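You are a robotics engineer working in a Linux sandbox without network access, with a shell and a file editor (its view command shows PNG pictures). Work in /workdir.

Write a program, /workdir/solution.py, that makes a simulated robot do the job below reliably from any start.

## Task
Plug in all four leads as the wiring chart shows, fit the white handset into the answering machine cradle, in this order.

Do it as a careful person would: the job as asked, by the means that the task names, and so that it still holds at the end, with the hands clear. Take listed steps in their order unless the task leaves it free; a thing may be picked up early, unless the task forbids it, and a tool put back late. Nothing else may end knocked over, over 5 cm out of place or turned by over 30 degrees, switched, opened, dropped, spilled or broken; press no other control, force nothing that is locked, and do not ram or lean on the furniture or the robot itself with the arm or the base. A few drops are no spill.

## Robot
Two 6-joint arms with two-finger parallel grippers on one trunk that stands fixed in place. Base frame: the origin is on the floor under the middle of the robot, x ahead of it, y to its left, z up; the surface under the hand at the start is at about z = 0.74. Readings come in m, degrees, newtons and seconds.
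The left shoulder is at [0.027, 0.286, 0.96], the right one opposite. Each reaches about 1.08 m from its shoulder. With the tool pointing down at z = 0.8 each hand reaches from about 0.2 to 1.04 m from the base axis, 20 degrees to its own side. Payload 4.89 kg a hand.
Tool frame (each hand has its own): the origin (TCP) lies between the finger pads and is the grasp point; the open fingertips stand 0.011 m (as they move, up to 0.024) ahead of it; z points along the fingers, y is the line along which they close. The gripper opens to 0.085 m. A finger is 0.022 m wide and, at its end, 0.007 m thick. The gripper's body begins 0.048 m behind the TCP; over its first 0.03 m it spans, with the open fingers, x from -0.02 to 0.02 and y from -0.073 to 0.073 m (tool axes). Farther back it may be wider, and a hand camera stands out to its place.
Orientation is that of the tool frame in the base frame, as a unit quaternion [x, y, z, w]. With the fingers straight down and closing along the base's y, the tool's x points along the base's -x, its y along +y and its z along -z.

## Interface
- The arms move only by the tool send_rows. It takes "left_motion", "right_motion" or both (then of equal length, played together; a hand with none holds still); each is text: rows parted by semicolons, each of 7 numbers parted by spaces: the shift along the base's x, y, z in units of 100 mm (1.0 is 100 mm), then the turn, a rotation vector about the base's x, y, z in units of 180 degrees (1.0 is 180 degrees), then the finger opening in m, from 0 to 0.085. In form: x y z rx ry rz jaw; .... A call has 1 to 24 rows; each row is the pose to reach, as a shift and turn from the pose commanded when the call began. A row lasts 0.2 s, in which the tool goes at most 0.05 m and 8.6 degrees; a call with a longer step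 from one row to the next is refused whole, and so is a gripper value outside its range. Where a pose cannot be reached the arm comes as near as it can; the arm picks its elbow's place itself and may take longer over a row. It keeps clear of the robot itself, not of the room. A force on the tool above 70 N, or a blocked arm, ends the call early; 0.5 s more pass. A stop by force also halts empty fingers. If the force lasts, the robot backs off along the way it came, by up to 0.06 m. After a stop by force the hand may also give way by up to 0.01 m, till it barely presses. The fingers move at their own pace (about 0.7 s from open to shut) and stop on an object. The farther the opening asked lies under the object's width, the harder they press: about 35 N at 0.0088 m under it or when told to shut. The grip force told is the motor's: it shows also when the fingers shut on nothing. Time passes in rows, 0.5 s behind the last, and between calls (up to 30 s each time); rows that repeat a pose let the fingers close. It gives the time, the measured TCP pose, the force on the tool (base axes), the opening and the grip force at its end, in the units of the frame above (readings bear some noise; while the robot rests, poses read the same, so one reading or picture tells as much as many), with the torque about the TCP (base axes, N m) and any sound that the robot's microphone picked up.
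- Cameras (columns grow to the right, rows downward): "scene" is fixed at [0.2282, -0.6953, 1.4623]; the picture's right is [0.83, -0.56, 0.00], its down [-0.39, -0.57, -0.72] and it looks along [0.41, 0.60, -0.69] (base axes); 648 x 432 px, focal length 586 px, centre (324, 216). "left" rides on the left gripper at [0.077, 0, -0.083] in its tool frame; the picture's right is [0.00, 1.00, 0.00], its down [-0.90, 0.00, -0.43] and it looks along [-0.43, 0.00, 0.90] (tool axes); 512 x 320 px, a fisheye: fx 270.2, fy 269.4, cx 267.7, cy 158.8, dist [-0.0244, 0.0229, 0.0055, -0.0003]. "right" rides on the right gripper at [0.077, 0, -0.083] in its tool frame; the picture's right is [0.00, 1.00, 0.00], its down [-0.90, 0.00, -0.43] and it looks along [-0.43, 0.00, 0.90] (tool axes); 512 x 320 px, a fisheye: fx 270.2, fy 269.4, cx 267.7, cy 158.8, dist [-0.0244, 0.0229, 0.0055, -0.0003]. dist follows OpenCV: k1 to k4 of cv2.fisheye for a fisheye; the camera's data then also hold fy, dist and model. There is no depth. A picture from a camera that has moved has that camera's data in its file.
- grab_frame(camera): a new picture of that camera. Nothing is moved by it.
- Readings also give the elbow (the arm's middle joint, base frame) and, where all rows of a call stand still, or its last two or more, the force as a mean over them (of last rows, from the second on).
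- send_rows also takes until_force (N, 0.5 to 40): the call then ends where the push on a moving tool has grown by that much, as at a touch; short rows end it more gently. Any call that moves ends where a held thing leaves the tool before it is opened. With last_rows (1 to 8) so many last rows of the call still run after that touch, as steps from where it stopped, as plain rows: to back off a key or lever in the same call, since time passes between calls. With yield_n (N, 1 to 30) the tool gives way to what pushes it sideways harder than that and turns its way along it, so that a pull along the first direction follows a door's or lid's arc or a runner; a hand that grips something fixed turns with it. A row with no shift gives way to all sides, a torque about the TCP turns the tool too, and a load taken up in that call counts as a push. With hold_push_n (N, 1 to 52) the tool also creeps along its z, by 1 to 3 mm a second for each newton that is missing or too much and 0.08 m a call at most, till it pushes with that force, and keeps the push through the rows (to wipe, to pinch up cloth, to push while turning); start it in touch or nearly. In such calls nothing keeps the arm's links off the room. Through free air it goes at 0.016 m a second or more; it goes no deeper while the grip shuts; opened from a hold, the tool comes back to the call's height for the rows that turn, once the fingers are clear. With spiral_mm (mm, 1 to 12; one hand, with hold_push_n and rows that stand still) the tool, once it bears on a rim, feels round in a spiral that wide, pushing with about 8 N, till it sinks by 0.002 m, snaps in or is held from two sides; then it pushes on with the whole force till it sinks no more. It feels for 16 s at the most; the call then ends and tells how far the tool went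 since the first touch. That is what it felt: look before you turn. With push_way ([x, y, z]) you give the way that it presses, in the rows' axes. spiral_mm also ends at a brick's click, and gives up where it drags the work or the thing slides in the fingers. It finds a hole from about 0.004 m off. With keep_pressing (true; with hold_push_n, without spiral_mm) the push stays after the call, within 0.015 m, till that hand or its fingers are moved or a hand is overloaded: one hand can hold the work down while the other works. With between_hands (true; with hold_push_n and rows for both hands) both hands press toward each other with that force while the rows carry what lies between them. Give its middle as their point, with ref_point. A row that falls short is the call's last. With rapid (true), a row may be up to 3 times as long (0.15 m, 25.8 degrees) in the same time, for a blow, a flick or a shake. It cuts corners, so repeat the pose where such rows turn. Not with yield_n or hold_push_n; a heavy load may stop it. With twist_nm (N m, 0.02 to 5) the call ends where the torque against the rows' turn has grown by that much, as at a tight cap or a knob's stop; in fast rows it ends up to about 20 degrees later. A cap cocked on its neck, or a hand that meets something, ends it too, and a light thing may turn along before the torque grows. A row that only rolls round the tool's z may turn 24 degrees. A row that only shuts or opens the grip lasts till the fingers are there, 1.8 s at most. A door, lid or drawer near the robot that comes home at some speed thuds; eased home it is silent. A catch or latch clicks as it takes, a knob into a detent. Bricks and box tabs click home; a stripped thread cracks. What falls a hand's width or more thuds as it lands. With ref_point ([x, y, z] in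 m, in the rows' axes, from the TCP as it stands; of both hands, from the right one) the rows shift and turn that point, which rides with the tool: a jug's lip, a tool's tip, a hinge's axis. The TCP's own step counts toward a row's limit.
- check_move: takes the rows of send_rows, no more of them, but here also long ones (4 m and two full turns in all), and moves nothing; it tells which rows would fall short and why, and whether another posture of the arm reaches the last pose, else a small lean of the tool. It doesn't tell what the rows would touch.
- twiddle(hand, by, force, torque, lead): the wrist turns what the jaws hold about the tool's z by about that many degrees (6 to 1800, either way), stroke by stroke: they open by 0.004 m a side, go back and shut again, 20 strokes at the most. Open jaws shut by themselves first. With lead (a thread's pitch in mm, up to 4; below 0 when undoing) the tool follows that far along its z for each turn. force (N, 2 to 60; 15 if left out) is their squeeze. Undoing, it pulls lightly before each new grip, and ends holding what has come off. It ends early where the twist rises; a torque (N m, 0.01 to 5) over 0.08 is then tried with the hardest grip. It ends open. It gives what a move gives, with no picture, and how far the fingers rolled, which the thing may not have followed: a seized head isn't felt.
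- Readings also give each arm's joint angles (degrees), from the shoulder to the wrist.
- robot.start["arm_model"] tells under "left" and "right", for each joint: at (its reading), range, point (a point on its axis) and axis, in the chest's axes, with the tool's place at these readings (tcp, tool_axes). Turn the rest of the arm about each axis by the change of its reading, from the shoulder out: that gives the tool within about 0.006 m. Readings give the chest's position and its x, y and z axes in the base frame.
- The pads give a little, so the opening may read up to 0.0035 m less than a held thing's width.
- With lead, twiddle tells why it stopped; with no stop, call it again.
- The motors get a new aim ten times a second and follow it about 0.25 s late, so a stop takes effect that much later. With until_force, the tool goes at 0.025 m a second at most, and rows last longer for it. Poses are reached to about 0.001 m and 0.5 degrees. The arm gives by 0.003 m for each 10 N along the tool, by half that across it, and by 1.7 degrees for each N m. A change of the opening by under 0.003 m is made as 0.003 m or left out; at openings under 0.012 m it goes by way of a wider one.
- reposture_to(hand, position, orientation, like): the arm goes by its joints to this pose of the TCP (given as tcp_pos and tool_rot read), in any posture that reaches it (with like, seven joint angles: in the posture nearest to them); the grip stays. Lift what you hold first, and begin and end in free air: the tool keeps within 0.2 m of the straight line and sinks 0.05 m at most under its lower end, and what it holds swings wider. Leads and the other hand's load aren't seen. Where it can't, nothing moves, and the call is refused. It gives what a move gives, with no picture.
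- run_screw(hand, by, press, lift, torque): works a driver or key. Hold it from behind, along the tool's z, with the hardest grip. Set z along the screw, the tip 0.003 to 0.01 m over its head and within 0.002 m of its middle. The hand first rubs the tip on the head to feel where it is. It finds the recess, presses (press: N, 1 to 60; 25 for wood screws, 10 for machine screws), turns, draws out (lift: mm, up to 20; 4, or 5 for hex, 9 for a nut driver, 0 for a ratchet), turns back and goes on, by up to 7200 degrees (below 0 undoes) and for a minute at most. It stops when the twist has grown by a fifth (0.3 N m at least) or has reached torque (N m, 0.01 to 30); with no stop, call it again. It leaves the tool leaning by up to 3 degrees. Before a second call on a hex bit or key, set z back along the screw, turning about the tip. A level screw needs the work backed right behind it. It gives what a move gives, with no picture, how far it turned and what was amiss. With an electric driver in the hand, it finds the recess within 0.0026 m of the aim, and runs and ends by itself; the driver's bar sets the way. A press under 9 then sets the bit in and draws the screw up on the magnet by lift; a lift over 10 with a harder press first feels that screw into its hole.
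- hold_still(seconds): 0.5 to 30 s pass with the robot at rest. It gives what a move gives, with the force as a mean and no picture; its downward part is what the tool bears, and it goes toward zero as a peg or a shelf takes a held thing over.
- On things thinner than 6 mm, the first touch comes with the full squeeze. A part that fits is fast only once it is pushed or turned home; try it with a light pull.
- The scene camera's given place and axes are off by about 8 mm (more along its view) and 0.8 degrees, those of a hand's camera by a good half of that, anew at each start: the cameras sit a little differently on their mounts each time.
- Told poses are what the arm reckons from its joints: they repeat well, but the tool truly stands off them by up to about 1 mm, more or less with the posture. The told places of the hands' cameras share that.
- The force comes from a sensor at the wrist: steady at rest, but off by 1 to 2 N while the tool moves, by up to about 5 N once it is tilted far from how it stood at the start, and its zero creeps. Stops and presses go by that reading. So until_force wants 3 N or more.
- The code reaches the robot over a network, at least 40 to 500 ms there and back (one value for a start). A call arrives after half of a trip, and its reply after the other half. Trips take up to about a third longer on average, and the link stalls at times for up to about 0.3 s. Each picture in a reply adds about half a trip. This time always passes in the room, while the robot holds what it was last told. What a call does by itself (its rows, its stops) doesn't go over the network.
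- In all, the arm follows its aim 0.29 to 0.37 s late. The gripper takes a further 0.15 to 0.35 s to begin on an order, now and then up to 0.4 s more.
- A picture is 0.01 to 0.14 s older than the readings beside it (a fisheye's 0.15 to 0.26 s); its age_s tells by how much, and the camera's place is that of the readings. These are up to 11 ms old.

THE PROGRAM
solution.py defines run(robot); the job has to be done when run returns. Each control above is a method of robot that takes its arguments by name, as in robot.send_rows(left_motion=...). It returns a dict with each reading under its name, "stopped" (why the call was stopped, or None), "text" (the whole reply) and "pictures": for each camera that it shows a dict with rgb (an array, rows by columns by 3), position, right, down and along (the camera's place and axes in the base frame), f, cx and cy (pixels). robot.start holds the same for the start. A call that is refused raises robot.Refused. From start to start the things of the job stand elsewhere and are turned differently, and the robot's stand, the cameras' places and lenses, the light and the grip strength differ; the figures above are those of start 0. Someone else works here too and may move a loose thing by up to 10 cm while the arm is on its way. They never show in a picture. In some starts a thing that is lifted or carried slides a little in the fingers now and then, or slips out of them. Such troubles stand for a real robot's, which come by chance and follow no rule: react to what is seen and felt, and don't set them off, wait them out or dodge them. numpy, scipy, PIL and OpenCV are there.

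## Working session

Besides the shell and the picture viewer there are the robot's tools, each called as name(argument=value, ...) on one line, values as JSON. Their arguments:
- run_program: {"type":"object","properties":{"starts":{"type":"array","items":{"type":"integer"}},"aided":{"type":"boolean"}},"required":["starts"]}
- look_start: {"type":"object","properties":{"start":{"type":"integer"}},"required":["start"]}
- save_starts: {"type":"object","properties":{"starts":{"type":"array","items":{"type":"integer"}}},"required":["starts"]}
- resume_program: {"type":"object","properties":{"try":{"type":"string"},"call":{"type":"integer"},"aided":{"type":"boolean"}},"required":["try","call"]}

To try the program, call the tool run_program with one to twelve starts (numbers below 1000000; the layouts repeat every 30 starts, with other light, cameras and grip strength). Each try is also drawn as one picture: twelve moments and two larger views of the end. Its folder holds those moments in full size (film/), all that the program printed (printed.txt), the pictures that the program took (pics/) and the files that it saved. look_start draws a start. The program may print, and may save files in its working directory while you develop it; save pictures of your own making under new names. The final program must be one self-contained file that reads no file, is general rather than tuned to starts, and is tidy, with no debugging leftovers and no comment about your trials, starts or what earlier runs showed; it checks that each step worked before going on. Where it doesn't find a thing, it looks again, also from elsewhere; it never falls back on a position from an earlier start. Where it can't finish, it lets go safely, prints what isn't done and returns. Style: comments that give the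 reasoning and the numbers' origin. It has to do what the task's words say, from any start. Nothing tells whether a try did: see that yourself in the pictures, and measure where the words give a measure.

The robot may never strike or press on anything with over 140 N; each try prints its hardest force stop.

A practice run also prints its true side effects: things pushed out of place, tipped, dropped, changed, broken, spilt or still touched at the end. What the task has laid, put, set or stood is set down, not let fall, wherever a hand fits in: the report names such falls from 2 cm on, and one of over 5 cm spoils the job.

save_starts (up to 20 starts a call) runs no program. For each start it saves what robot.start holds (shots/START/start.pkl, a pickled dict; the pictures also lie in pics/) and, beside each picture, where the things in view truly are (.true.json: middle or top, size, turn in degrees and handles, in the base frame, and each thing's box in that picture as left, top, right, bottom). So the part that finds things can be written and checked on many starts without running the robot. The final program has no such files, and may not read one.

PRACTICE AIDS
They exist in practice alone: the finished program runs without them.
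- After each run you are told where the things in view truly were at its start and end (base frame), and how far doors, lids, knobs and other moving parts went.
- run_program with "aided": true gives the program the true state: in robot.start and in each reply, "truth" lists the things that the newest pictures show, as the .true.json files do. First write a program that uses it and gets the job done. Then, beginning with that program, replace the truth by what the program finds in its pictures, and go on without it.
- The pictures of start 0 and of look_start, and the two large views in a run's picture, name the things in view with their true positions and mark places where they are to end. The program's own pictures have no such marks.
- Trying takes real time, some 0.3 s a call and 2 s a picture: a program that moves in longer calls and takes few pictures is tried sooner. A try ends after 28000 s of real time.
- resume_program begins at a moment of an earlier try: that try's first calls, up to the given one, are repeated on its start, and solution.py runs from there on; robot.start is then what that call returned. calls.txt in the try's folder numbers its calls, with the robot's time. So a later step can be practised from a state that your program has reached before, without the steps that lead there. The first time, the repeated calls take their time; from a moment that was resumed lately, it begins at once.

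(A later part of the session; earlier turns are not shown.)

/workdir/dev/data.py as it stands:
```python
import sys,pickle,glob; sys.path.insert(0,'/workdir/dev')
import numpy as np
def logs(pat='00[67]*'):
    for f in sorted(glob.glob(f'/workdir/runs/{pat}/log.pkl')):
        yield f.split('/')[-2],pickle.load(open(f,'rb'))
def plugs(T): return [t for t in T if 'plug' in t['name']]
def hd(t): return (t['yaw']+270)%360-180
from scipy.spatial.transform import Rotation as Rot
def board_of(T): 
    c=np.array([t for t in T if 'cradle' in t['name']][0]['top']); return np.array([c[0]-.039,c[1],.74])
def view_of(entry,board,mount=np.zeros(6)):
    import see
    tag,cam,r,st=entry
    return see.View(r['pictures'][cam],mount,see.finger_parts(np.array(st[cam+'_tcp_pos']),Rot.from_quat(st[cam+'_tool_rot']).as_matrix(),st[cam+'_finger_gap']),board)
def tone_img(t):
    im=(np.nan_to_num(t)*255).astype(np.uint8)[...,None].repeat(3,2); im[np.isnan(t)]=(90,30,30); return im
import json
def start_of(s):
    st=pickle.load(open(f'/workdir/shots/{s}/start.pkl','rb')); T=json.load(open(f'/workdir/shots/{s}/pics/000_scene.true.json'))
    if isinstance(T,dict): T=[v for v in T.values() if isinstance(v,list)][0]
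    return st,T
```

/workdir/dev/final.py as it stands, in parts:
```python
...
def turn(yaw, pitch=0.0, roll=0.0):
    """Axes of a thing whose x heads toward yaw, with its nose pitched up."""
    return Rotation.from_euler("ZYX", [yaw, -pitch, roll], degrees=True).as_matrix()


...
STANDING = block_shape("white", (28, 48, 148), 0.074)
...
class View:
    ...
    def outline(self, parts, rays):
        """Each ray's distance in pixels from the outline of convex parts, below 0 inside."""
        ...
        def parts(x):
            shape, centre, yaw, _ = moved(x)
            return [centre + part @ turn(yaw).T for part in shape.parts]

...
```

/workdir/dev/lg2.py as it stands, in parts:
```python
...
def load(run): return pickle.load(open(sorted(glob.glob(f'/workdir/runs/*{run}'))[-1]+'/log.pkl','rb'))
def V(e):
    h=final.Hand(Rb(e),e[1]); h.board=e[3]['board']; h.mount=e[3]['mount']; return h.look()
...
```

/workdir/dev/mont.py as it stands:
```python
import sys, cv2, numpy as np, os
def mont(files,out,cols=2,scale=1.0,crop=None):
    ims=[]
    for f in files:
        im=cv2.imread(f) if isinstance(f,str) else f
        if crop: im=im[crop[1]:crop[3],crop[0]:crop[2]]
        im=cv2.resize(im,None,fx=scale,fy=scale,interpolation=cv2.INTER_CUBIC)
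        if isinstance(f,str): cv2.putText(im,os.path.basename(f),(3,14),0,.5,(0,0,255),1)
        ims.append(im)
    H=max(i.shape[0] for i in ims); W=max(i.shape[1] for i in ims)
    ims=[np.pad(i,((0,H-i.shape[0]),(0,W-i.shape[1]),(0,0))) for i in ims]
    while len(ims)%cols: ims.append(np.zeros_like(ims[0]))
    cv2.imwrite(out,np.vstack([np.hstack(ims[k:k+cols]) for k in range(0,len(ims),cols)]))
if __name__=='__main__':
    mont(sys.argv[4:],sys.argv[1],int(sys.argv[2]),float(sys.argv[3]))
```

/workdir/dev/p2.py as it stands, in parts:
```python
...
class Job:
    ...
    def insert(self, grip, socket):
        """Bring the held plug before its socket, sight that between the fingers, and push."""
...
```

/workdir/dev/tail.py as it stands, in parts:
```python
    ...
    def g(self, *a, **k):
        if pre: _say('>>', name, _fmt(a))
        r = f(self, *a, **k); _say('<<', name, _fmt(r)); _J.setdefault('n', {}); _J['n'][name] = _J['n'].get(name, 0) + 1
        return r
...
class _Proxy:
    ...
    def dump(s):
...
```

run_program(starts=[199,195,180,202,241,243,246,248], aided=true)

```text
start 199: the program ran to its end; ended at 739 s after 308 calls; force stops 0; side effects: none; picture: runs/025_start199/film.png
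truly, at the start (base frame, m): grey lead middle [0.455, 0.272, 0.74]; grey plug middle [0.562, 0.245, 0.746], turned -123.0 degrees; grey plug middle [0.522, 0.185, 0.746], turned -123.0 degrees; green lead middle [0.553, -0.177, 0.743]; green plug middle [0.625, -0.102, 0.746], turned -56.0 degrees; green plug middle [0.666, -0.161, 0.746], turned -56.0 degrees; black lead middle [0.546, 0.055, 0.743]; black plug middle [0.654, 0.042, 0.746], turned -116.0 degrees; black plug middle [0.622, -0.023, 0.746], turned -116.0 degrees; black lead middle [0.525, -0.267, 0.743]; black plug middle [0.606, -0.194, 0.746], turned -67.0 degrees; black plug middle [0.634, -0.26, 0.746], turned -67.0 degrees; white handset middle [0.781, -0.492, 0.814], turned 161.0 degrees; answering machine cradle top [0.8, -0.121, 0.824], turned -90.0 degrees
truly, at the end (base frame, m): grey lead middle [0.65, 0.206, 0.765]; grey plug middle [0.748, 0.269, 0.788], turned -90.0 degrees; grey plug middle [0.748, 0.144, 0.788], turned -90.0 degrees; green lead middle [0.657, -0.01, 0.765]; green plug middle [0.748, 0.074, 0.788], turned -90.0 degrees; green plug middle [0.748, -0.109, 0.788], turned -90.0 degrees; black lead middle [0.685, -0.141, 0.78]; black plug middle [0.747, 0.004, 0.788], turned -89.0 degrees; black plug middle [0.747, -0.286, 0.788], turned -91.0 degrees; black lead middle [0.656, -0.264, 0.764]; black plug middle [0.747, -0.173, 0.788], turned -90.0 degrees; black plug middle [0.746, -0.356, 0.788], turned -91.0 degrees; white handset middle [0.8, -0.122, 0.898], turned -90.0 degrees; answering machine cradle top [0.8, -0.121, 0.824], turned -90.0 degrees
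DROP 0.86
All leads and the handset are in.
real 749 cpu 19 sim 739.0 pics 79 {'grasp_plug': 9, 'insert': 8, 'lay_plug': 1, 'park': 1, 'cradle': 2} ['269:cradle:heard: thud']

start 195: the program ran to its end; ended at 795 s after 338 calls; force stops 0; side effects: none; picture: runs/025_start195/film.png
truly, at the start (base frame, m): grey lead middle [0.531, 0.521, 0.743]; grey plug middle [0.639, 0.502, 0.746], turned -119.0 degrees; grey plug middle [0.604, 0.439, 0.746], turned -119.0 degrees; green lead middle [0.533, 0.137, 0.743]; green plug middle [0.641, 0.157, 0.746], turned -98.0 degrees; green plug middle [0.631, 0.086, 0.746], turned -98.0 degrees; black lead middle [0.563, 0.222, 0.743]; black plug middle [0.652, 0.284, 0.746], turned -74.0 degrees; black plug middle [0.671, 0.215, 0.746], turned -74.0 degrees; black lead middle [0.536, -0.068, 0.743]; black plug middle [0.597, 0.022, 0.746], turned -54.0 degrees; black plug middle [0.64, -0.036, 0.746], turned -54.0 degrees; white handset middle [0.68, -0.318, 0.814], turned -84.0 degrees; answering machine cradle top [0.8, 0.091, 0.824], turned -90.0 degrees
truly, at the end (base frame, m): grey lead middle [0.65, 0.419, 0.766]; grey plug middle [0.749, 0.481, 0.788], turned -90.0 degrees; grey plug middle [0.748, 0.356, 0.788], turned -90.0 degrees; green lead middle [0.656, 0.194, 0.765]; green plug middle [0.748, 0.286, 0.788], turned -90.0 degrees; green plug middle [0.748, 0.103, 0.788], turned -90.0 degrees; black lead middle [0.686, 0.072, 0.78]; black plug middle [0.747, 0.216, 0.788], turned -91.0 degrees; black plug middle [0.747, -0.074, 0.788], turned -91.0 degrees; black lead middle [0.656, -0.052, 0.764]; black plug middle [0.747, 0.039, 0.787], turned -90.0 degrees; black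 plug middle [0.746, -0.144, 0.787], turned -90.0 degrees; white handset middle [0.8, 0.091, 0.898], turned -90.0 degrees; answering machine cradle top [0.8, 0.091, 0.824], turned -90.0 degrees
DROP 0.59
All leads and the handset are in.
real 782 cpu 22 sim 794.6 pics 91 {'grasp_plug': 9, 'insert': 8, 'lay_plug': 1, 'park': 1, 'cradle': 3} ['299:cradle:stopped in row 5 (right hand): the held thing left the tool']

start 180: the program ran to its end; ended at 831 s after 346 calls; force stops 0; side effects: none; picture: runs/025_start180/film.png
truly, at the start (base frame, m): grey lead middle [0.512, 0.328, 0.742]; grey plug middle [0.616, 0.291, 0.746], turned -128.0 degrees; grey plug middle [0.571, 0.235, 0.746], turned -128.0 degrees; green lead middle [0.57, -0.11, 0.743]; green plug middle [0.644, -0.029, 0.746], turned -61.0 degrees; green plug middle [0.678, -0.092, 0.746], turned -61.0 degrees; black lead middle [0.582, 0.064, 0.743]; black plug middle [0.677, 0.118, 0.746], turned -79.0 degrees; black plug middle [0.69, 0.048, 0.746], turned -80.0 degrees; black lead middle [0.61, -0.194, 0.743]; black plug middle [0.706, -0.143, 0.746], turned -82.0 degrees; black plug middle [0.717, -0.214, 0.746], turned -82.0 degrees; white handset middle [0.589, -0.467, 0.814], turned -33.0 degrees; answering machine cradle top [0.836, -0.086, 0.824], turned -90.0 degrees
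truly, at the end (base frame, m): grey lead middle [0.685, 0.241, 0.765]; grey plug middle [0.784, 0.304, 0.788], turned -90.0 degrees; grey plug middle [0.784, 0.179, 0.788], turned -90.0 degrees; green lead middle [0.692, 0.017, 0.765]; green plug middle [0.784, 0.109, 0.788], turned -90.0 degrees; green plug middle [0.784, -0.074, 0.788], turned -90.0 degrees; black lead middle [0.721, -0.105, 0.78]; black plug middle [0.782, 0.039, 0.788], turned -90.0 degrees; black plug middle [0.782, -0.251, 0.788], turned -91.0 degrees; black lead middle [0.692, -0.229, 0.765]; black plug middle [0.782, -0.138, 0.788], turned -90.0 degrees; black plug middle [0.782, -0.321, 0.788], turned -90.0 degrees; white handset middle [0.835, -0.086, 0.898], turned -90.0 degrees; answering machine cradle top [0.836, -0.086, 0.824], turned -90.0 degrees
DROP 0.91
All leads and the handset are in.
real 822 cpu 21 sim 831.0 pics 88 {'grasp_plug': 9, 'insert': 8, 'lay_plug': 1, 'park': 2, 'cradle': 2} ['269:cradle:heard: thud']

start 202: the program ran to its end; ended at 587 s after 308 calls; force stops 0; side effects: none; picture: runs/025_start202/film.png
truly, at the start (base frame, m): grey lead middle [0.46, 0.323, 0.743]; grey plug middle [0.532, 0.406, 0.746], turned -60.0 degrees; grey plug middle [0.568, 0.344, 0.746], turned -60.0 degrees; green lead middle [0.464, 0.144, 0.743]; green plug middle [0.574, 0.143, 0.746], turned -110.0 degrees; green plug middle [0.55, 0.075, 0.746], turned -110.0 degrees; black lead middle [0.508, 0.23, 0.743]; black plug middle [0.608, 0.271, 0.746], turned -87.0 degrees; black plug middle [0.612, 0.199, 0.746], turned -87.0 degrees; black lead middle [0.484, -0.193, 0.743]; black plug middle [0.581, -0.143, 0.746], turned -82.0 degrees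; black plug middle [0.59, -0.214, 0.746], turned -82.0 degrees; white handset middle [0.719, -0.388, 0.814], turned 32.0 degrees; answering machine cradle top [0.73, 0.02, 0.824], turned -90.0 degrees
truly, at the end (base frame, m): grey lead middle [0.579, 0.348, 0.766]; grey plug middle [0.678, 0.41, 0.788], turned -90.0 degrees; grey plug middle [0.678, 0.285, 0.788], turned -90.0 degrees; green lead middle [0.586, 0.123, 0.765]; green plug middle [0.678, 0.215, 0.788], turned -90.0 degrees; green plug middle [0.678, 0.032, 0.788], turned -90.0 degrees; black lead middle [0.614, 0.0, 0.779]; black plug middle [0.676, 0.145, 0.788], turned -89.0 degrees; black plug middle [0.676, -0.144, 0.788], turned -91.0 degrees; black lead middle [0.585, -0.123, 0.764]; black plug middle [0.676, -0.032, 0.788], turned -90.0 degrees; black plug middle [0.676, -0.215, 0.788], turned -90.0 degrees; white handset middle [0.73, 0.02, 0.898], turned -90.0 degrees; answering machine cradle top [0.73, 0.02, 0.824], turned -90.0 degrees
DROP 0.7
All leads and the handset are in.
real 655 cpu 19 sim 586.6 pics 79 {'grasp_plug': 9, 'insert': 8, 'lay_plug': 1, 'park': 1, 'cradle': 2} ['269:cradle:heard: thud']

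start 241: the program ran to its end; ended at 973 s after 381 calls; force stops 0; side effects: none; picture: runs/025_start241/film.png
truly, at the start (base frame, m): grey lead middle [0.479, 0.371, 0.743]; grey plug middle [0.584, 0.406, 0.746], turned -91.0 degrees; grey plug middle [0.583, 0.334, 0.746], turned -91.0 degrees; green lead middle [0.524, 0.005, 0.743]; green plug middle [0.635, 0.002, 0.746], turned -111.0 degrees; green plug middle [0.609, -0.065, 0.746], turned -111.0 degrees; black lead middle [0.497, 0.148, 0.743]; black plug middle [0.603, 0.172, 0.746], turned -97.0 degrees; black plug middle [0.594, 0.101, 0.746], turned -97.0 degrees; black lead middle [0.472, -0.224, 0.743]; black plug middle [0.577, -0.196, 0.746], turned -95.0 degrees; black plug middle [0.571, -0.268, 0.746], turned -95.0 degrees; white handset middle [0.48, -0.35, 0.814], turned -22.0 degrees; answering machine cradle top [0.73, -0.05, 0.824], turned -90.0 degrees
truly, at the end (base frame, m): grey lead middle [0.579, 0.277, 0.765]; grey plug middle [0.678, 0.339, 0.788], turned -90.0 degrees; grey plug middle [0.678, 0.215, 0.788], turned -90.0 degrees; green lead middle [0.586, 0.053, 0.765]; green plug middle [0.678, 0.145, 0.788], turned -90.0 degrees; green plug middle [0.678, -0.039, 0.788], turned -90.0 degrees; black lead middle [0.614, -0.07, 0.78]; black plug middle [0.676, 0.074, 0.788], turned -90.0 degrees; black plug middle [0.676, -0.215, 0.788], turned -91.0 degrees; black lead middle [0.585, -0.193, 0.763]; black plug middle [0.676, -0.103, 0.788], turned -90.0 degrees; black plug middle [0.675, -0.285, 0.787], turned -91.0 degrees; white handset middle [0.73, -0.051, 0.898], turned -90.0 degrees; answering machine cradle top [0.73, -0.05, 0.824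], turned -90.0 degrees
DROP 1.48
All leads and the handset are in.
real 944 cpu 25 sim 973.1 pics 96 {'grasp_plug': 9, 'insert': 8, 'lay_plug': 1, 'park': 2, 'cradle': 2} ['269:cradle:heard: thud']

start 243: the program ran to its end; ended at 1446 s after 764 calls; force stops 0; side effects: none; picture: runs/025_start243/film.png
truly, at the start (base frame, m): grey lead middle [0.454, 0.424, 0.742]; grey plug middle [0.555, 0.468, 0.746], turned -85.0 degrees; grey plug middle [0.561, 0.396, 0.746], turned -85.0 degrees; green lead middle [0.498, 0.153, 0.743]; green plug middle [0.608, 0.15, 0.746], turned -110.0 degrees; green plug middle [0.583, 0.082, 0.746], turned -110.0 degrees; black lead middle [0.562, 0.311, 0.743]; black plug middle [0.655, 0.366, 0.746], turned -79.0 degrees; black plug middle [0.669, 0.295, 0.746], turned -79.0 degrees; black lead middle [0.46, -0.048, 0.743]; black plug middle [0.568, -0.064, 0.746], turned -118.0 degrees; black plug middle [0.534, -0.127, 0.746], turned -118.0 degrees; white handset middle [0.591, -0.211, 0.814], turned -175.0 degrees; answering machine cradle top [0.765, 0.056, 0.824], turned -90.0 degrees
truly, at the end (base frame, m): grey lead middle [0.614, 0.383, 0.766]; grey plug middle [0.713, 0.445, 0.788], turned -90.0 degrees; grey plug middle [0.713, 0.321, 0.788], turned -90.0 degrees; green lead middle [0.621, 0.159, 0.764]; green plug middle [0.713, 0.25, 0.788], turned -90.0 degrees; green plug middle [0.713, 0.068, 0.788], turned -90.0 degrees; black lead middle [0.647, 0.038, 0.775]; black plug middle [0.711, 0.18, 0.788], turned -88.0 degrees; black plug middle [0.711, -0.108, 0.788], turned -93.0 degrees; black lead middle [0.621, -0.088, 0.763]; black plug middle [0.711, 0.004, 0.787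], turned -90.0 degrees; black plug middle [0.711, -0.179, 0.788], turned -91.0 degrees; white handset middle [0.765, 0.056, 0.898], turned -90.0 degrees; answering machine cradle top [0.765, 0.056, 0.824], turned -90.0 degrees
DROP 1.67
All leads and the handset are in.
real 1367 cpu 51 sim 1445.7 pics 261 {'grasp_plug': 9, 'insert': 8, 'lay_plug': 1, 'park': 1, 'cradle': 2} ['268:cradle:heard: thud']

start 246: the program ran to its end; ended at 727 s after 309 calls; force stops 0; side effects: none; picture: runs/025_start246/film.png
truly, at the start (base frame, m): grey lead middle [0.496, 0.333, 0.743]; grey plug middle [0.602, 0.362, 0.746], turned -94.0 degrees; grey plug middle [0.597, 0.29, 0.746], turned -94.0 degrees; green lead middle [0.54, -0.088, 0.743]; green plug middle [0.621, -0.014, 0.746], turned -67.0 degrees; green plug middle [0.65, -0.08, 0.746], turned -67.0 degrees; black lead middle [0.528, 0.141, 0.743]; black plug middle [0.632, 0.171, 0.746], turned -94.0 degrees; black plug middle [0.628, 0.099, 0.746], turned -94.0 degrees; black lead middle [0.502, -0.292, 0.743]; black plug middle [0.592, -0.231, 0.746], turned -75.0 degrees; black plug middle [0.611, -0.3, 0.746], turned -75.0 degrees; white handset middle [0.578, -0.47, 0.814], turned -164.0 degrees; answering machine cradle top [0.765, -0.086, 0.824], turned -90.0 degrees
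truly, at the end (base frame, m): grey lead middle [0.614, 0.242, 0.765]; grey plug middle [0.713, 0.304, 0.788], turned -90.0 degrees; grey plug middle [0.713, 0.179, 0.788], turned -90.0 degrees; green lead middle [0.621, 0.017, 0.765]; green plug middle [0.713, 0.109, 0.788], turned -90.0 degrees; green plug middle [0.713, -0.074, 0.788], turned -90.0 degrees; black lead middle [0.65, -0.105, 0.78]; black plug middle [0.711, 0.039, 0.788], turned -90.0 degrees; black plug middle [0.711, -0.251, 0.788], turned -91.0 degrees; black lead middle [0.621, -0.229, 0.765]; black plug middle [0.711, -0.138, 0.788], turned -90.0 degrees; black plug middle [0.711, -0.321, 0.788], turned -90.0 degrees; answering machine cradle top [0.765, -0.086, 0.824], turned -90.0 degrees
DROP 1.52
All leads and the handset are in.
real 745 cpu 20 sim 726.6 pics 79 {'grasp_plug': 9, 'insert': 8, 'lay_plug': 1, 'park': 1, 'cradle': 2} ['267:cradle:stopped in row 4 (right hand): the held thing left the tool']

start 248: the program ran to its end; ended at 1035 s after 557 calls; force stops 0; side effects: none; picture: runs/025_start248/film.png
truly, at the start (base frame, m): grey lead middle [0.545, 0.242, 0.743]; grey plug middle [0.655, 0.251, 0.746], turned -104.0 degrees; grey plug middle [0.638, 0.181, 0.746], turned -104.0 degrees; green lead middle [0.551, -0.06, 0.743]; green plug middle [0.651, -0.014, 0.746], turned -84.0 degrees; green plug middle [0.659, -0.085, 0.746], turned -84.0 degrees; black lead middle [0.595, 0.11, 0.743]; black plug middle [0.698, 0.147, 0.746], turned -89.0 degrees; black plug middle [0.698, 0.075, 0.746], turned -89.0 degrees; black lead middle [0.575, -0.253, 0.743]; black plug middle [0.684, -0.255, 0.746], turned -111.0 degrees; black plug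 middle [0.659, -0.322, 0.746], turned -111.0 degrees; white handset middle [0.598, -0.418, 0.814], turned -11.0 degrees; answering machine cradle top [0.8, -0.121, 0.824], turned -90.0 degrees
truly, at the end (base frame, m): grey lead middle [0.65, 0.206, 0.765]; grey plug middle [0.748, 0.269, 0.788], turned -90.0 degrees; grey plug middle [0.748, 0.144, 0.788], turned -90.0 degrees; green lead middle [0.656, -0.018, 0.765]; green plug middle [0.748, 0.074, 0.788], turned -90.0 degrees; green plug middle [0.748, -0.109, 0.788], turned -90.0 degrees; black lead middle [0.685, -0.141, 0.78]; black plug middle [0.747, 0.004, 0.788], turned -90.0 degrees; black plug middle [0.747, -0.286, 0.788], turned -91.0 degrees; black lead middle [0.656, -0.265, 0.765]; black plug middle [0.747, -0.173, 0.788], turned -90.0 degrees; black plug middle [0.746, -0.356, 0.788], turned -89.0 degrees; white handset middle [0.8, -0.121, 0.898], turned -90.0 degrees; answering machine cradle top [0.8, -0.121, 0.824], turned -90.0 degrees
DROP 1.24
All leads and the handset are in.
real 1044 cpu 73 sim 1035.1 pics 199 {'grasp_plug': 9, 'insert': 8, 'lay_plug': 1, 'park': 8, 'cradle': 2} ['482:cradle:heard: thud']
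```

```bash
cd /workdir; grep -n "^>> \|^<< \|  T " runs/025_start248/trace.txt | grep -v "<< find \|look_again\|carry_plug" | cut -c1-150 | sed -n 1,40p; echo; n=$(grep -n DROP runs/025_start243/trace.txt | head -1 | cut -d: -f1); tail -n +$n runs/025_start243/trace.txt | grep "^>> \|^<< \|  T " | grep -v "<< find \|spot_handset None" | cut -c1-150 | head -50
```

```text
1:      T T gre(-0.106,0.372,0.746,-14,90) gre(-0.123,0.302,0.746,-14,90) grn(-0.110,0.107,0.746,6,90) grn(-0.102,0.036,0.746,6,90) bla(-0.063,0.268,0
6:>> calibrate [left,0.24]
21:<< calibrate None
22:>> calibrate [right,-0.1]
38:<< calibrate None
39:>> ready_handset []
40:>> find_handset []
46:<< spot_handset stand(-0.1626,-0.2956,80,s0.78)
52:<< spot_handset stand(-0.1635,-0.2954,78,s0.66)
53:<< find_handset stand(-0.1635,-0.2954,78,s0.66)
56:<< shows_display False
57:<< shows_display True
58:>> park [stand(-0.1635,-0.2954,78,s0.66)]
59:>> grasp_handset [stand(-0.1635,-0.2954,78,s0.66),[0.595,-0.4168,0.87,77.71,0,0],0.048]
62:<< grasp_handset False
63:<< park None
64:>> find_handset []
70:<< spot_handset stand(-0.1638,-0.2952,77,s0.63)
76:<< spot_handset None
82:<< spot_handset None
88:<< spot_handset None
94:<< spot_handset None
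100:<< spot_handset None
106:<< spot_handset stand(-0.1661,-0.3022,60,s0.61)
112:<< spot_handset stand(-0.1638,-0.2963,79,s0.78)
118:<< spot_handset None
124:<< spot_handset None
130:<< spot_handset None
136:<< spot_handset flat(-0.1978,-0.0486,61,s0.57)
142:<< spot_handset None
148:<< spot_handset None
154:<< spot_handset None
155:<< find_handset None
156:<< ready_handset None
157:>> connect [LINE]
158:>> loose_plugs [LINE,2]
163:<< loose_plugs [grey(-0.1064,0.3734,-14,s0.93),grey(-0.1227,0.3028,-14,s0.95)]
164:<< next_end [grey(-0.1227,0.3028,-14,s0.95),DSL,[]]
165:>> grasp_plug [grey(-0.1227,0.3028,-14,s0.95),[0.7585, 0.1437, 0.7879]]
180:<< grasp_plug Grip(tw0,h0.0210,True)

<< cradle False
>> ready_handset []
>> find_handset []
      T bla(-0.015,0.124,0.788,1,91) bla(-0.015,-0.165,0.788,-2,91) bla(-0.015,-0.052,0.787,0,94) whi(-0.093,-0.074,0.770,72,86)
<< spot_handset flat(-0.0911,-0.0710,74,s0.84)
<< spot_handset flat(-0.0923,-0.0731,75,s0.78)
<< find_handset flat(-0.0923,-0.0731,75,s0.78)
>> stand_up [flat(-0.0923,-0.0731,75,s0.78)]
<< shows_display True
<< shows_display False
>> grasp_handset [flat(-0.0923,-0.0731,75,s0.78),[0.6324,-0.01769,0.763,74.55,0,0],0.048]
<< grasp_handset False
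<< stand_up None
>> find_handset []
      T whi(-0.094,-0.075,0.770,72,86)
<< spot_handset flat(-0.0908,-0.0707,74,s0.84)
<< spot_handset flat(-0.0924,-0.0733,75,s0.80)
<< find_handset flat(-0.0924,-0.0733,75,s0.80)
>> stand_up [flat(-0.0924,-0.0733,75,s0.80)]
<< shows_display True
<< shows_display False
>> grasp_handset [flat(-0.0924,-0.0733,75,s0.80),[0.6323,-0.0179,0.763,74.59,0,0],0.048]
<< grasp_handset False
<< stand_up None
>> find_handset []
<< spot_handset flat(-0.0920,-0.0707,74,s0.84)
<< spot_handset flat(-0.0926,-0.0737,75,s0.80)
<< find_handset flat(-0.0926,-0.0737,75,s0.80)
>> stand_up [flat(-0.0926,-0.0737,75,s0.80)]
<< shows_display True
<< shows_display False
>> grasp_handset [flat(-0.0926,-0.0737,75,s0.80),[0.6321,-0.01823,0.763,74.54,0,0],0.048]
<< grasp_handset False
<< stand_up None
>> find_handset []
      T grn(-0.013,0.194,0.788,0,90) bla(-0.015,-0.165,0.788,-3,91)
<< spot_handset flat(-0.0925,-0.0709,74,s0.82)
<< spot_handset flat(-0.0933,-0.0730,74,s0.81)
<< find_handset flat(-0.0933,-0.0730,74,s0.81)
>> stand_up [flat(-0.0933,-0.0730,74,s0.81)]
<< shows_display True
<< shows_display False
>> grasp_handset [flat(-0.0933,-0.0730,74,s0.81),[0.6315,-0.0176,0.763,74.5,0,0],0.048]
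<< grasp_handset False
<< stand_up None
>> find_handset []
      T whi(-0.095,-0.075,0.770,72,86)
<< spot_handset flat(-0.0930,-0.0710,75,s0.84)
<< spot_handset flat(-0.0939,-0.0736,75,s0.81)
<< find_handset flat(-0.0939,-0.0736,75,s0.81)
```

View /workdir/runs/025_start246/film.png

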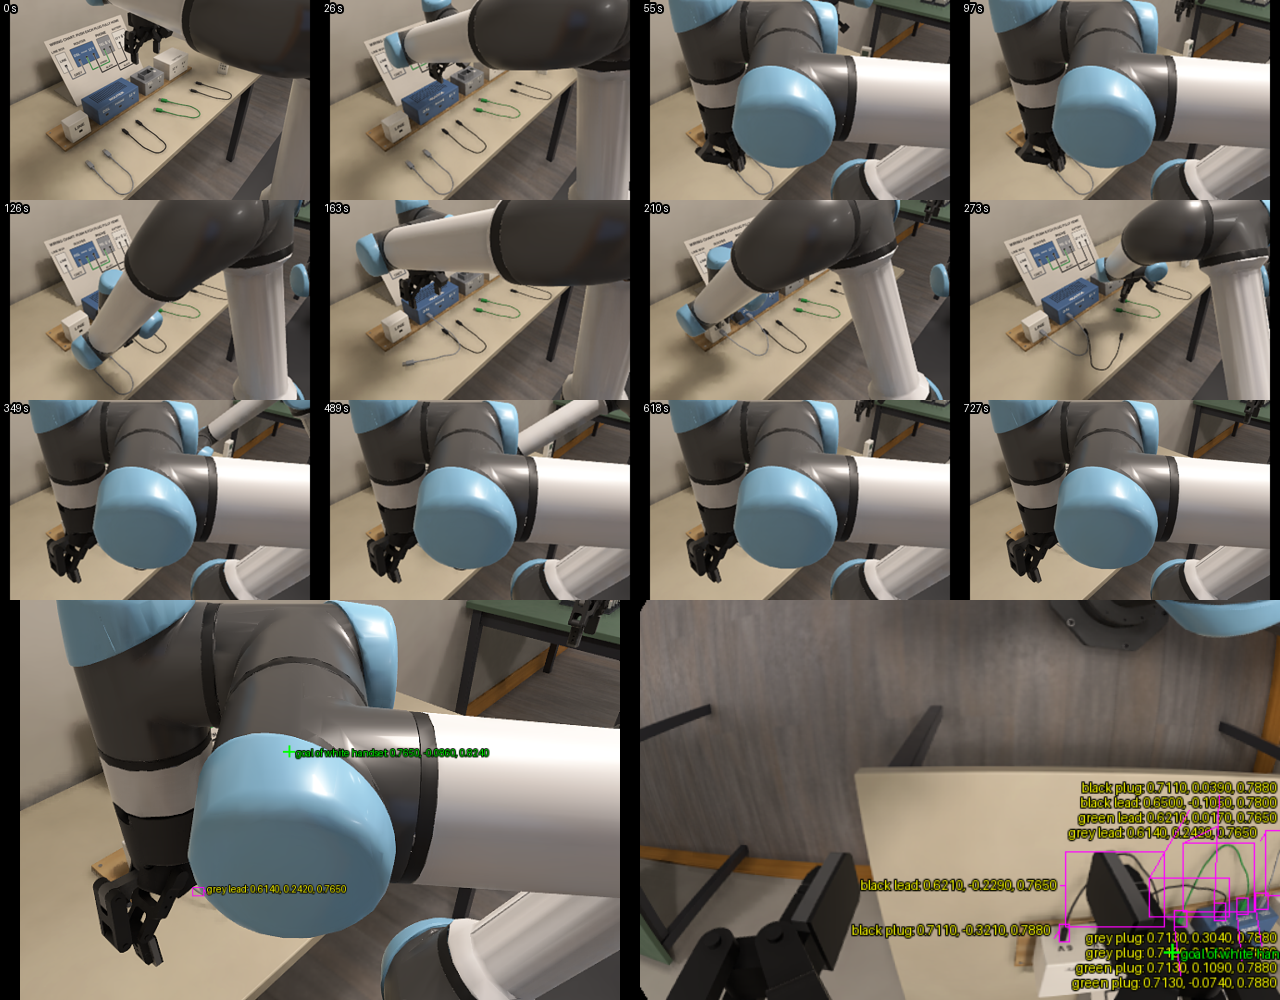

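```bash
cd /workdir; grep "  T " runs/025_start246/trace.txt | tail -2 | cut -c1-200; sed -n 39,125p runs/025_start248/trace.txt | grep -v "<< find \[\]" | cut -c1-150; cat dev/lg2.py
```

```text
      T whi(0.040,0.000,0.941,0,0)
      T whi(0.039,0.000,0.898,0,0)
>> ready_handset []
>> find_handset []
    c33 t53.1 r spot_handset [-0.1649 -0.3304  0.9999] 0 -0 F [-0.1, 0.1, 0.1] gap 0.0853 
    c34 pic15 spot_handset
<< find [stand(-0.1626,-0.2956,80,s0.78),stand(-0.2725,-0.3191,-40,s0.43)]
<< find [flat(-0.1448,-0.2827,7,s0.45)]
<< find [edge(-0.1607,-0.2897,10,s0.22)]
<< spot_handset stand(-0.1626,-0.2956,80,s0.78)
    c35 t55.8 r spot_handset [-0.1072 -0.2955  0.9997] 0 0 F [-0.1, 0.3, -0.4] gap 0.0853 
    c36 pic16 spot_handset
<< find [stand(-0.1635,-0.2954,78,s0.66),stand(-0.2192,-0.3649,-46,s0.00)]
<< find [flat(-0.1726,-0.2906,-12,s0.45),flat(-0.2181,-0.3508,-107,s0.02)]
<< find [edge(-0.2272,-0.3750,73,s0.08)]
<< spot_handset stand(-0.1635,-0.2954,78,s0.66)
<< find_handset stand(-0.1635,-0.2954,78,s0.66)
    c37 t60.4 r ready_handset [-0.1684 -0.3196  0.9303] 77 25 F [0.7, 0.6, 0.8] gap 0.0853 
    c38 pic17 ready_handset
<< shows_display False
<< shows_display True
>> park [stand(-0.1635,-0.2954,78,s0.66)]
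>> grasp_handset [stand(-0.1635,-0.2954,78,s0.66),[0.595,-0.4168,0.87,77.71,0,0],0.048]
    c39 t62.9 r grasp_handset [-0.1513 -0.2412  0.9403] 77 -0 F [0.1, -0.4, 0.1] gap 0.0853 
    c40 pic18 grasp_handset
<< grasp_handset False
<< park None
>> find_handset []
    c41 t66.9 r spot_handset [-0.1088 -0.2956  1.0001] -0 0 F [-0.1, 0.3, 0.0] gap 0.0853 
    c42 pic19 spot_handset
<< find [stand(-0.1638,-0.2952,77,s0.63),stand(-0.2143,-0.3680,-39,s0.02)]
<< find [flat(-0.2214,-0.3700,69,s0.03),flat(-0.2221,-0.3574,-113,s0.01)]
<< find [edge(-0.2197,-0.3796,-106,s0.06),edge(-0.2314,-0.4150,55,s0.02)]
<< spot_handset stand(-0.1638,-0.2952,77,s0.63)
    c43 t69.5 r spot_handset [-0.1088 -0.2955  1.0002] -0 0 F [-0.1, 0.3, 0.2] gap 0.0853 
    c44 pic20 spot_handset
<< spot_handset None
    c45 t72.6 r spot_handset [-0.0651 -0.4203  1.    ] -0 0 F [0.2, -0.4, 0.1] gap 0.0853 
    c46 pic21 spot_handset
<< spot_handset None
    c47 t75.6 r spot_handset [ 0.0349 -0.4195  0.9998] -0 0 F [0.2, -0.1, -0.1] gap 0.0853 
    c48 pic22 spot_handset
<< spot_handset None
    c49 t78.7 r spot_handset [ 0.1248 -0.4197  0.9996] 0 -0 F [-0.1, 0.2, -0.1] gap 0.0853 
    c50 pic23 spot_handset
<< find [stand(0.0062,-0.4898,44,s0.11)]
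<< spot_handset None
    c51 t82.1 r spot_handset [-0.1954 -0.4203  0.9999] 0 -0 F [0.1, 0.1, -0.1] gap 0.0853 
    c52 pic24 spot_handset
<< spot_handset None
    c53 t85.9 r spot_handset [-0.0648 -0.1499  0.9999] -0 -0 F [0.2, 0.3, 0.1] gap 0.0853 
    c54 pic25 spot_handset
<< find [stand(-0.1661,-0.3022,60,s0.61)]
<< find [flat(-0.2119,-0.3698,-16,s0.56),flat(-0.2054,-0.3538,-42,s0.47)]
<< find [edge(-0.2138,-0.3566,-24,s0.47),edge(-0.2037,-0.3357,-45,s0.25)]
<< spot_handset stand(-0.1661,-0.3022,60,s0.61)
    c55 t88.9 r spot_handset [-0.1113 -0.3027  0.9997] -0 -0 F [0.1, 0.6, 0.4] gap 0.0853 
    c56 pic26 spot_handset
<< find [stand(-0.1638,-0.2963,79,s0.78),stand(-0.1897,-0.2989,-75,s0.11)]
<< find [flat(-0.1818,-0.2895,-5,s0.55),flat(-0.1751,-0.2606,-44,s0.24)]
<< find [edge(-0.1935,-0.2974,5,s0.16),edge(-0.1773,-0.2603,-44,s0.14)]
<< spot_handset stand(-0.1638,-0.2963,79,s0.78)
    c57 t91.4 r spot_handset [-0.1085 -0.2957  0.9997] -0 0 F [0.1, -0.5, 0.2] gap 0.0853 
    c58 pic27 spot_handset
<< find [stand(-0.1815,-0.2958,-79,s0.07)]
<< find [flat(-0.2147,-0.3629,-114,s0.01)]
<< find [edge(-0.2112,-0.3989,-98,s0.06),edge(-0.2102,-0.3798,-97,s0.03)]
<< spot_handset None
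    c59 t94.8 r spot_handset [ 0.0347 -0.1501  1.0003] -0 0 F [0.1, -0.1, 0.2] gap 0.0853 
    c60 pic28 spot_handset
<< find [stand(-0.0509,-0.1433,72,s0.25),stand(-0.0684,0.0239,-96,s0.11)]
<< find [flat(-0.0803,0.0645,-70,s0.13)]
<< find [edge(-0.0755,-0.1098,-65,s0.22),edge(-0.0740,0.0540,-59,s0.16)]
<< spot_handset None
    c61 t98.3 r spot_handset [-0.1948 -0.1502  0.9999] -0 0 F [0.4, 0.6, 0.3] gap 0.0853 
import sys,pickle,glob; sys.path.insert(0,'/workdir/dev')
import numpy as np, cv2
from mont import mont
import final
from data import tone_img, hd, board_of
class Rb:
    def __init__(s,e): s.start=e[3]; s.e=e
    def grab_frame(s,camera): return s.e[2]
def load(run): return pickle.load(open(sorted(glob.glob(f'/workdir/runs/*{run}'))[-1]+'/log.pkl','rb'))
def V(e):
    h=final.Hand(Rb(e),e[1]); h.board=e[3]['board']; h.mount=e[3]['mount']; return h.look()
def show(run,idx,cols=3,scale=.9,tone=None,out='/workdir/view/a.png'):
    L=load(run); ims=[]
    for i in idx:
        e=L[i]; im=e[2]['pictures'][e[1]]['rgb'][:,:,::-1].copy(); cv2.putText(im,f'{i} {e[1]} {e[0]}',(3,14),0,.5,(0,0,255),1); ims.append(im)
        if tone: ims.append(tone_img(V(e).tone(tone)))
    mont(ims,out,cols,scale)
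if __name__=='__main__':
    a=sys.argv; tone=a[3] if len(a)>3 else None
    show(a[1],[int(x) for x in a[2].split(',')],4 if tone else 3,.7 if tone else .9,tone)
```

```bash
cd /workdir; python dev/lg2.py 025_start248 15,16,18,20,26,27 white; cat dev/ths2.py
```

```text
import sys; sys.path.insert(0,'/workdir/dev')
from lg2 import *; from final import *
np.set_printoptions(precision=1,suppress=True,linewidth=200)
A=[]; ims=[]
for d in sorted(sum([glob.glob('/workdir/runs/'+p+'*') for p in sys.argv[1:]],[])):
    if not glob.glob(d+'/log.pkl'): continue
    L=load(d.split('/')[-1]); n=0
    for i,e in enumerate(L):
        if e[0] not in('spot_handset','grasp_handset'): continue
        n+=1
        if n>14: break
        T=[t for t in e[2].get('truth',[]) if 'handset' in t['name']]
        if not T or T[0]['tilt']>5: continue
        t=T[0]; v=V(e); c=np.array(t['centre'])
        if np.linalg.norm((v.place-c)[:2])>.06: continue
        f=v.find(STANDING,c-.1,c+.1,1)
        s=f[0].score if f else 0; err=(f[0].centre-c)*1000 if f else np.zeros(3); dy=(f[0].yaw-hd(t)+90)%180-90 if f else 0
        A.append([s*10,*err[:2],dy])
        if s<.8 or np.abs(err[:2]).max()>3: print(d[-11:],i,e[0],np.array(A[-1])); ims+= [v.rgb[:,:,::-1],tone_img(v.tone('white'))]
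A=np.array(A); print(len(A),A.mean(0),A.std(0),A.min(0),A.max(0))
if ims: mont(ims[:24],'/workdir/view/a.png',6,.45)
```

View /workdir/view/a.png

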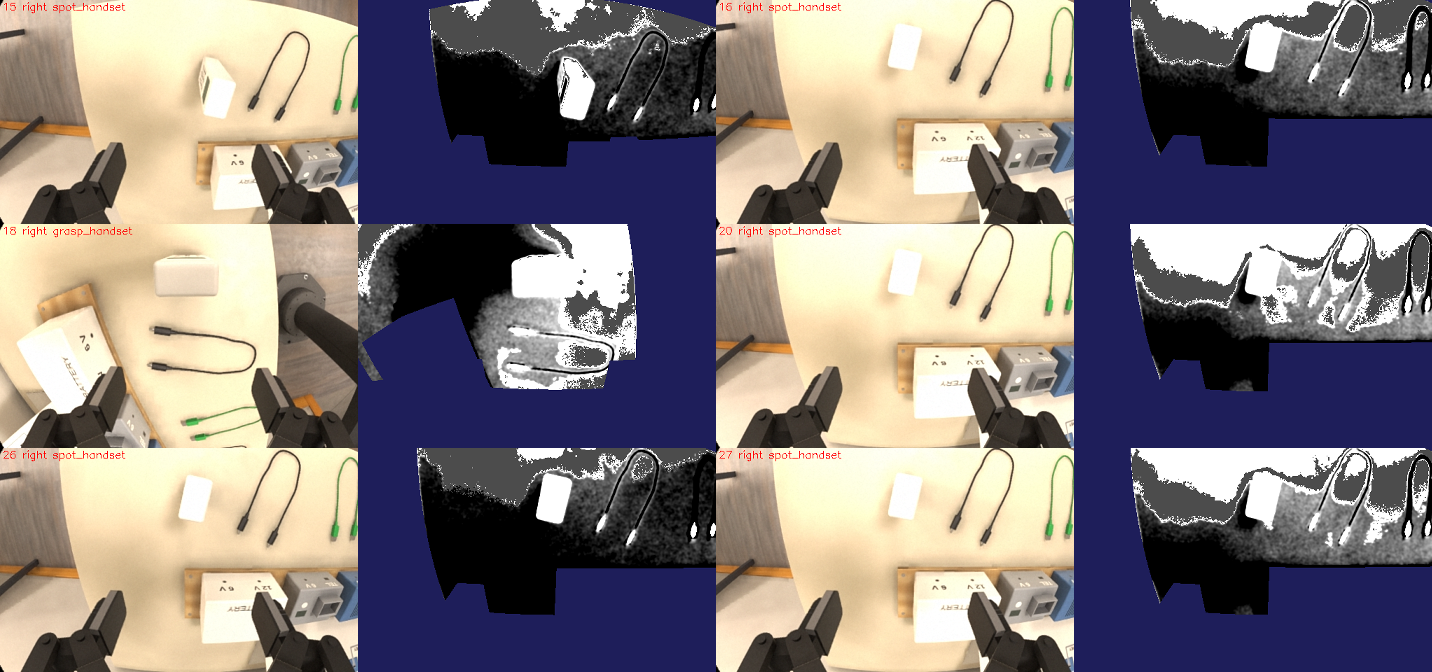

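```bash
cd /workdir; cat > dev/burn.py <<'E'
import sys; sys.path.insert(0,'/workdir/dev')
from lg2 import *; from final import *
np.set_printoptions(precision=2,suppress=True,linewidth=200)
L=load('025_start248')
for i in 20,18:
    e=L[i]; v=V(e); t=[t for t in e[2]['truth'] if 'handset' in t['name']][0]
    d=v.outline([np.array(t['centre'])+STANDING.parts[0]@turn(hd(t)).T],v.rays)
    rgb=cv2.GaussianBlur(v.rgb.astype(np.float32),(0,0),1)
    m=v.bare&(d>4)
    for lo in range(130,256,10):
        k=m&(rgb[...,2]>=lo)&(rgb[...,2]<lo+10)
        h=(d<-3)&(rgb[...,2]>=lo)&(rgb[...,2]<lo+10)
        print(i,lo,k.sum(),np.median(rgb[k],0) if k.sum()>30 else '', '| hs',h.sum(),np.median(rgb[h],0) if h.sum()>10 else '')
E
python dev/burn.py
cat > dev/burn2.py <<'E'
import sys; sys.path.insert(0,'/workdir/dev')
from lg2 import *; from final import *
out=[]; keep=[]
for d in sorted(glob.glob('/workdir/runs/*')):
    if not glob.glob(d+'/log.pkl'): continue
    try: L=load(d.split('/')[-1])
    except Exception as ex: continue
    n=0
    for i,e in enumerate(L):
        if e[0] not in('spot_handset','grasp_handset') or 'mount' not in e[3]: continue
        T=[t for t in e[2].get('truth',[]) if 'handset' in t['name']]
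        if not T: continue
        n+=1
        if n>9: break
        v=V(e); g=v.rgb[v.bare]
        out.append((d[-12:],i,(g[:,1]>=250).mean(),np.percentile(g[:,2],99) if len(g) else 0))
        keep.append((d[-12:],i,(e[0],e[1],{'pictures':{e[1]:e[2]['pictures'][e[1]]},'truth':e[2]['truth']},e[3])))
pickle.dump(keep,open('/workdir/dev/hs_set.pkl','wb'))
import collections
best=collections.defaultdict(float)
for r,i,f,b in out: best[r]=max(best[r],f)
print(len(out),len(best),len({r[-3:] for r in best}))
print(sorted(((round(f,2),r) for r,f in best.items()),reverse=True)[:25])
E
time python dev/burn2.py; ls -la dev/hs_set.pkl
```

```text
20 130 693 [195.31 176.72 134.71] | hs 0 
20 140 1268 [215.4  190.02 147.7 ] | hs 0 
20 150 4079 [226.58 198.4  155.01] | hs 0 
20 160 4413 [237.82 208.61 165.25] | hs 0 
20 170 5960 [248.7  218.53 174.53] | hs 1 
20 180 6223 [254.09 229.06 185.67] | hs 5 
20 190 10937 [254.45 240.43 195.91] | hs 6 
20 200 11819 [254.5  250.04 204.18] | hs 10 
20 210 9039 [254.49 254.42 215.14] | hs 21 [252.65 246.63 214.59]
20 220 9640 [254.51 254.48 225.34] | hs 21 [253.46 247.81 224.37]
20 230 6589 [254.52 254.49 234.45] | hs 25 [254.23 251.22 236.03]
20 240 2477 [254.54 254.54 242.96] | hs 54 [254.71 254.23 247.81]
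20 250 98 [254.73 254.73 250.81] | hs 1836 [254.51 254.51 254.43]
18 130 2392 [206.78 179.12 136.95] | hs 0 
18 140 2725 [214.19 186.38 144.68] | hs 15 [209.11 182.9  145.04]
18 150 5251 [230.23 200.62 156.66] | hs 151 [206.21 185.87 157.11]
18 160 5604 [238.23 208.29 163.97] | hs 210 [213.54 195.69 165.54]
18 170 4951 [247.8  218.3  175.34] | hs 190 [222.04 203.12 175.18]
18 180 9593 [254.23 228.37 185.2 ] | hs 645 [233.89 213.58 187.37]
18 190 10450 [254.48 239.44 194.81] | hs 2160 [242.48 221.1  194.88]
18 200 10718 [254.55 249.37 204.83] | hs 504 [251.55 230.61 203.52]
18 210 3413 [254.53 254.32 215.32] | hs 307 [254.23 241.46 214.27]
18 220 4472 [254.47 254.47 225.4 ] | hs 509 [254.39 252.9  226.65]
18 230 3532 [254.52 254.53 232.55] | hs 110 [254.82 254.44 231.22]
18 240 59 [254.68 254.61 241.03] | hs 0 
18 250 0  | hs 0 
683 82 76
[(np.float64(0.81), '025_start248'), (np.float64(0.16), '/011_start62'), (np.float64(0.11), '/011_start60'), (np.float64(0.07), '/015_start88'), (np.float64(0.06), '016_start143'), (np.float64(0.06), '/012_start81'), (np.float64(0.05), '018_start179'), (np.float64(0.05), '017_start171'), (np.float64(0.05), '017_start161'), (np.float64(0.03), '017_start153'), (np.float64(0.03), '017_start151'), (np.float64(0.03), '016_start140'), (np.float64(0.03), '016_start137'), (np.float64(0.03), '016_start130'), (np.float64(0.03), '016_start127'), (np.float64(0.03), '/013_start96'), (np.float64(0.03), '/013_start86'), (np.float64(0.03), '/012_start77'), (np.float64(0.03), '/012_start76'), (np.float64(0.03), '/012_start75'), (np.float64(0.03), '/011_start70'), (np.float64(0.03), '/011_start68'), (np.float64(0.02), '/011_start69'), (np.float64(0.02), '/010_start59'), (np.float64(0.01), '025_start243')]
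-rw-r--r-- 1 agent agent 340541429 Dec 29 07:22 dev/hs_set.pkl
real	0m42.415s
user	0m35.646s
sys	0m2.006s
```

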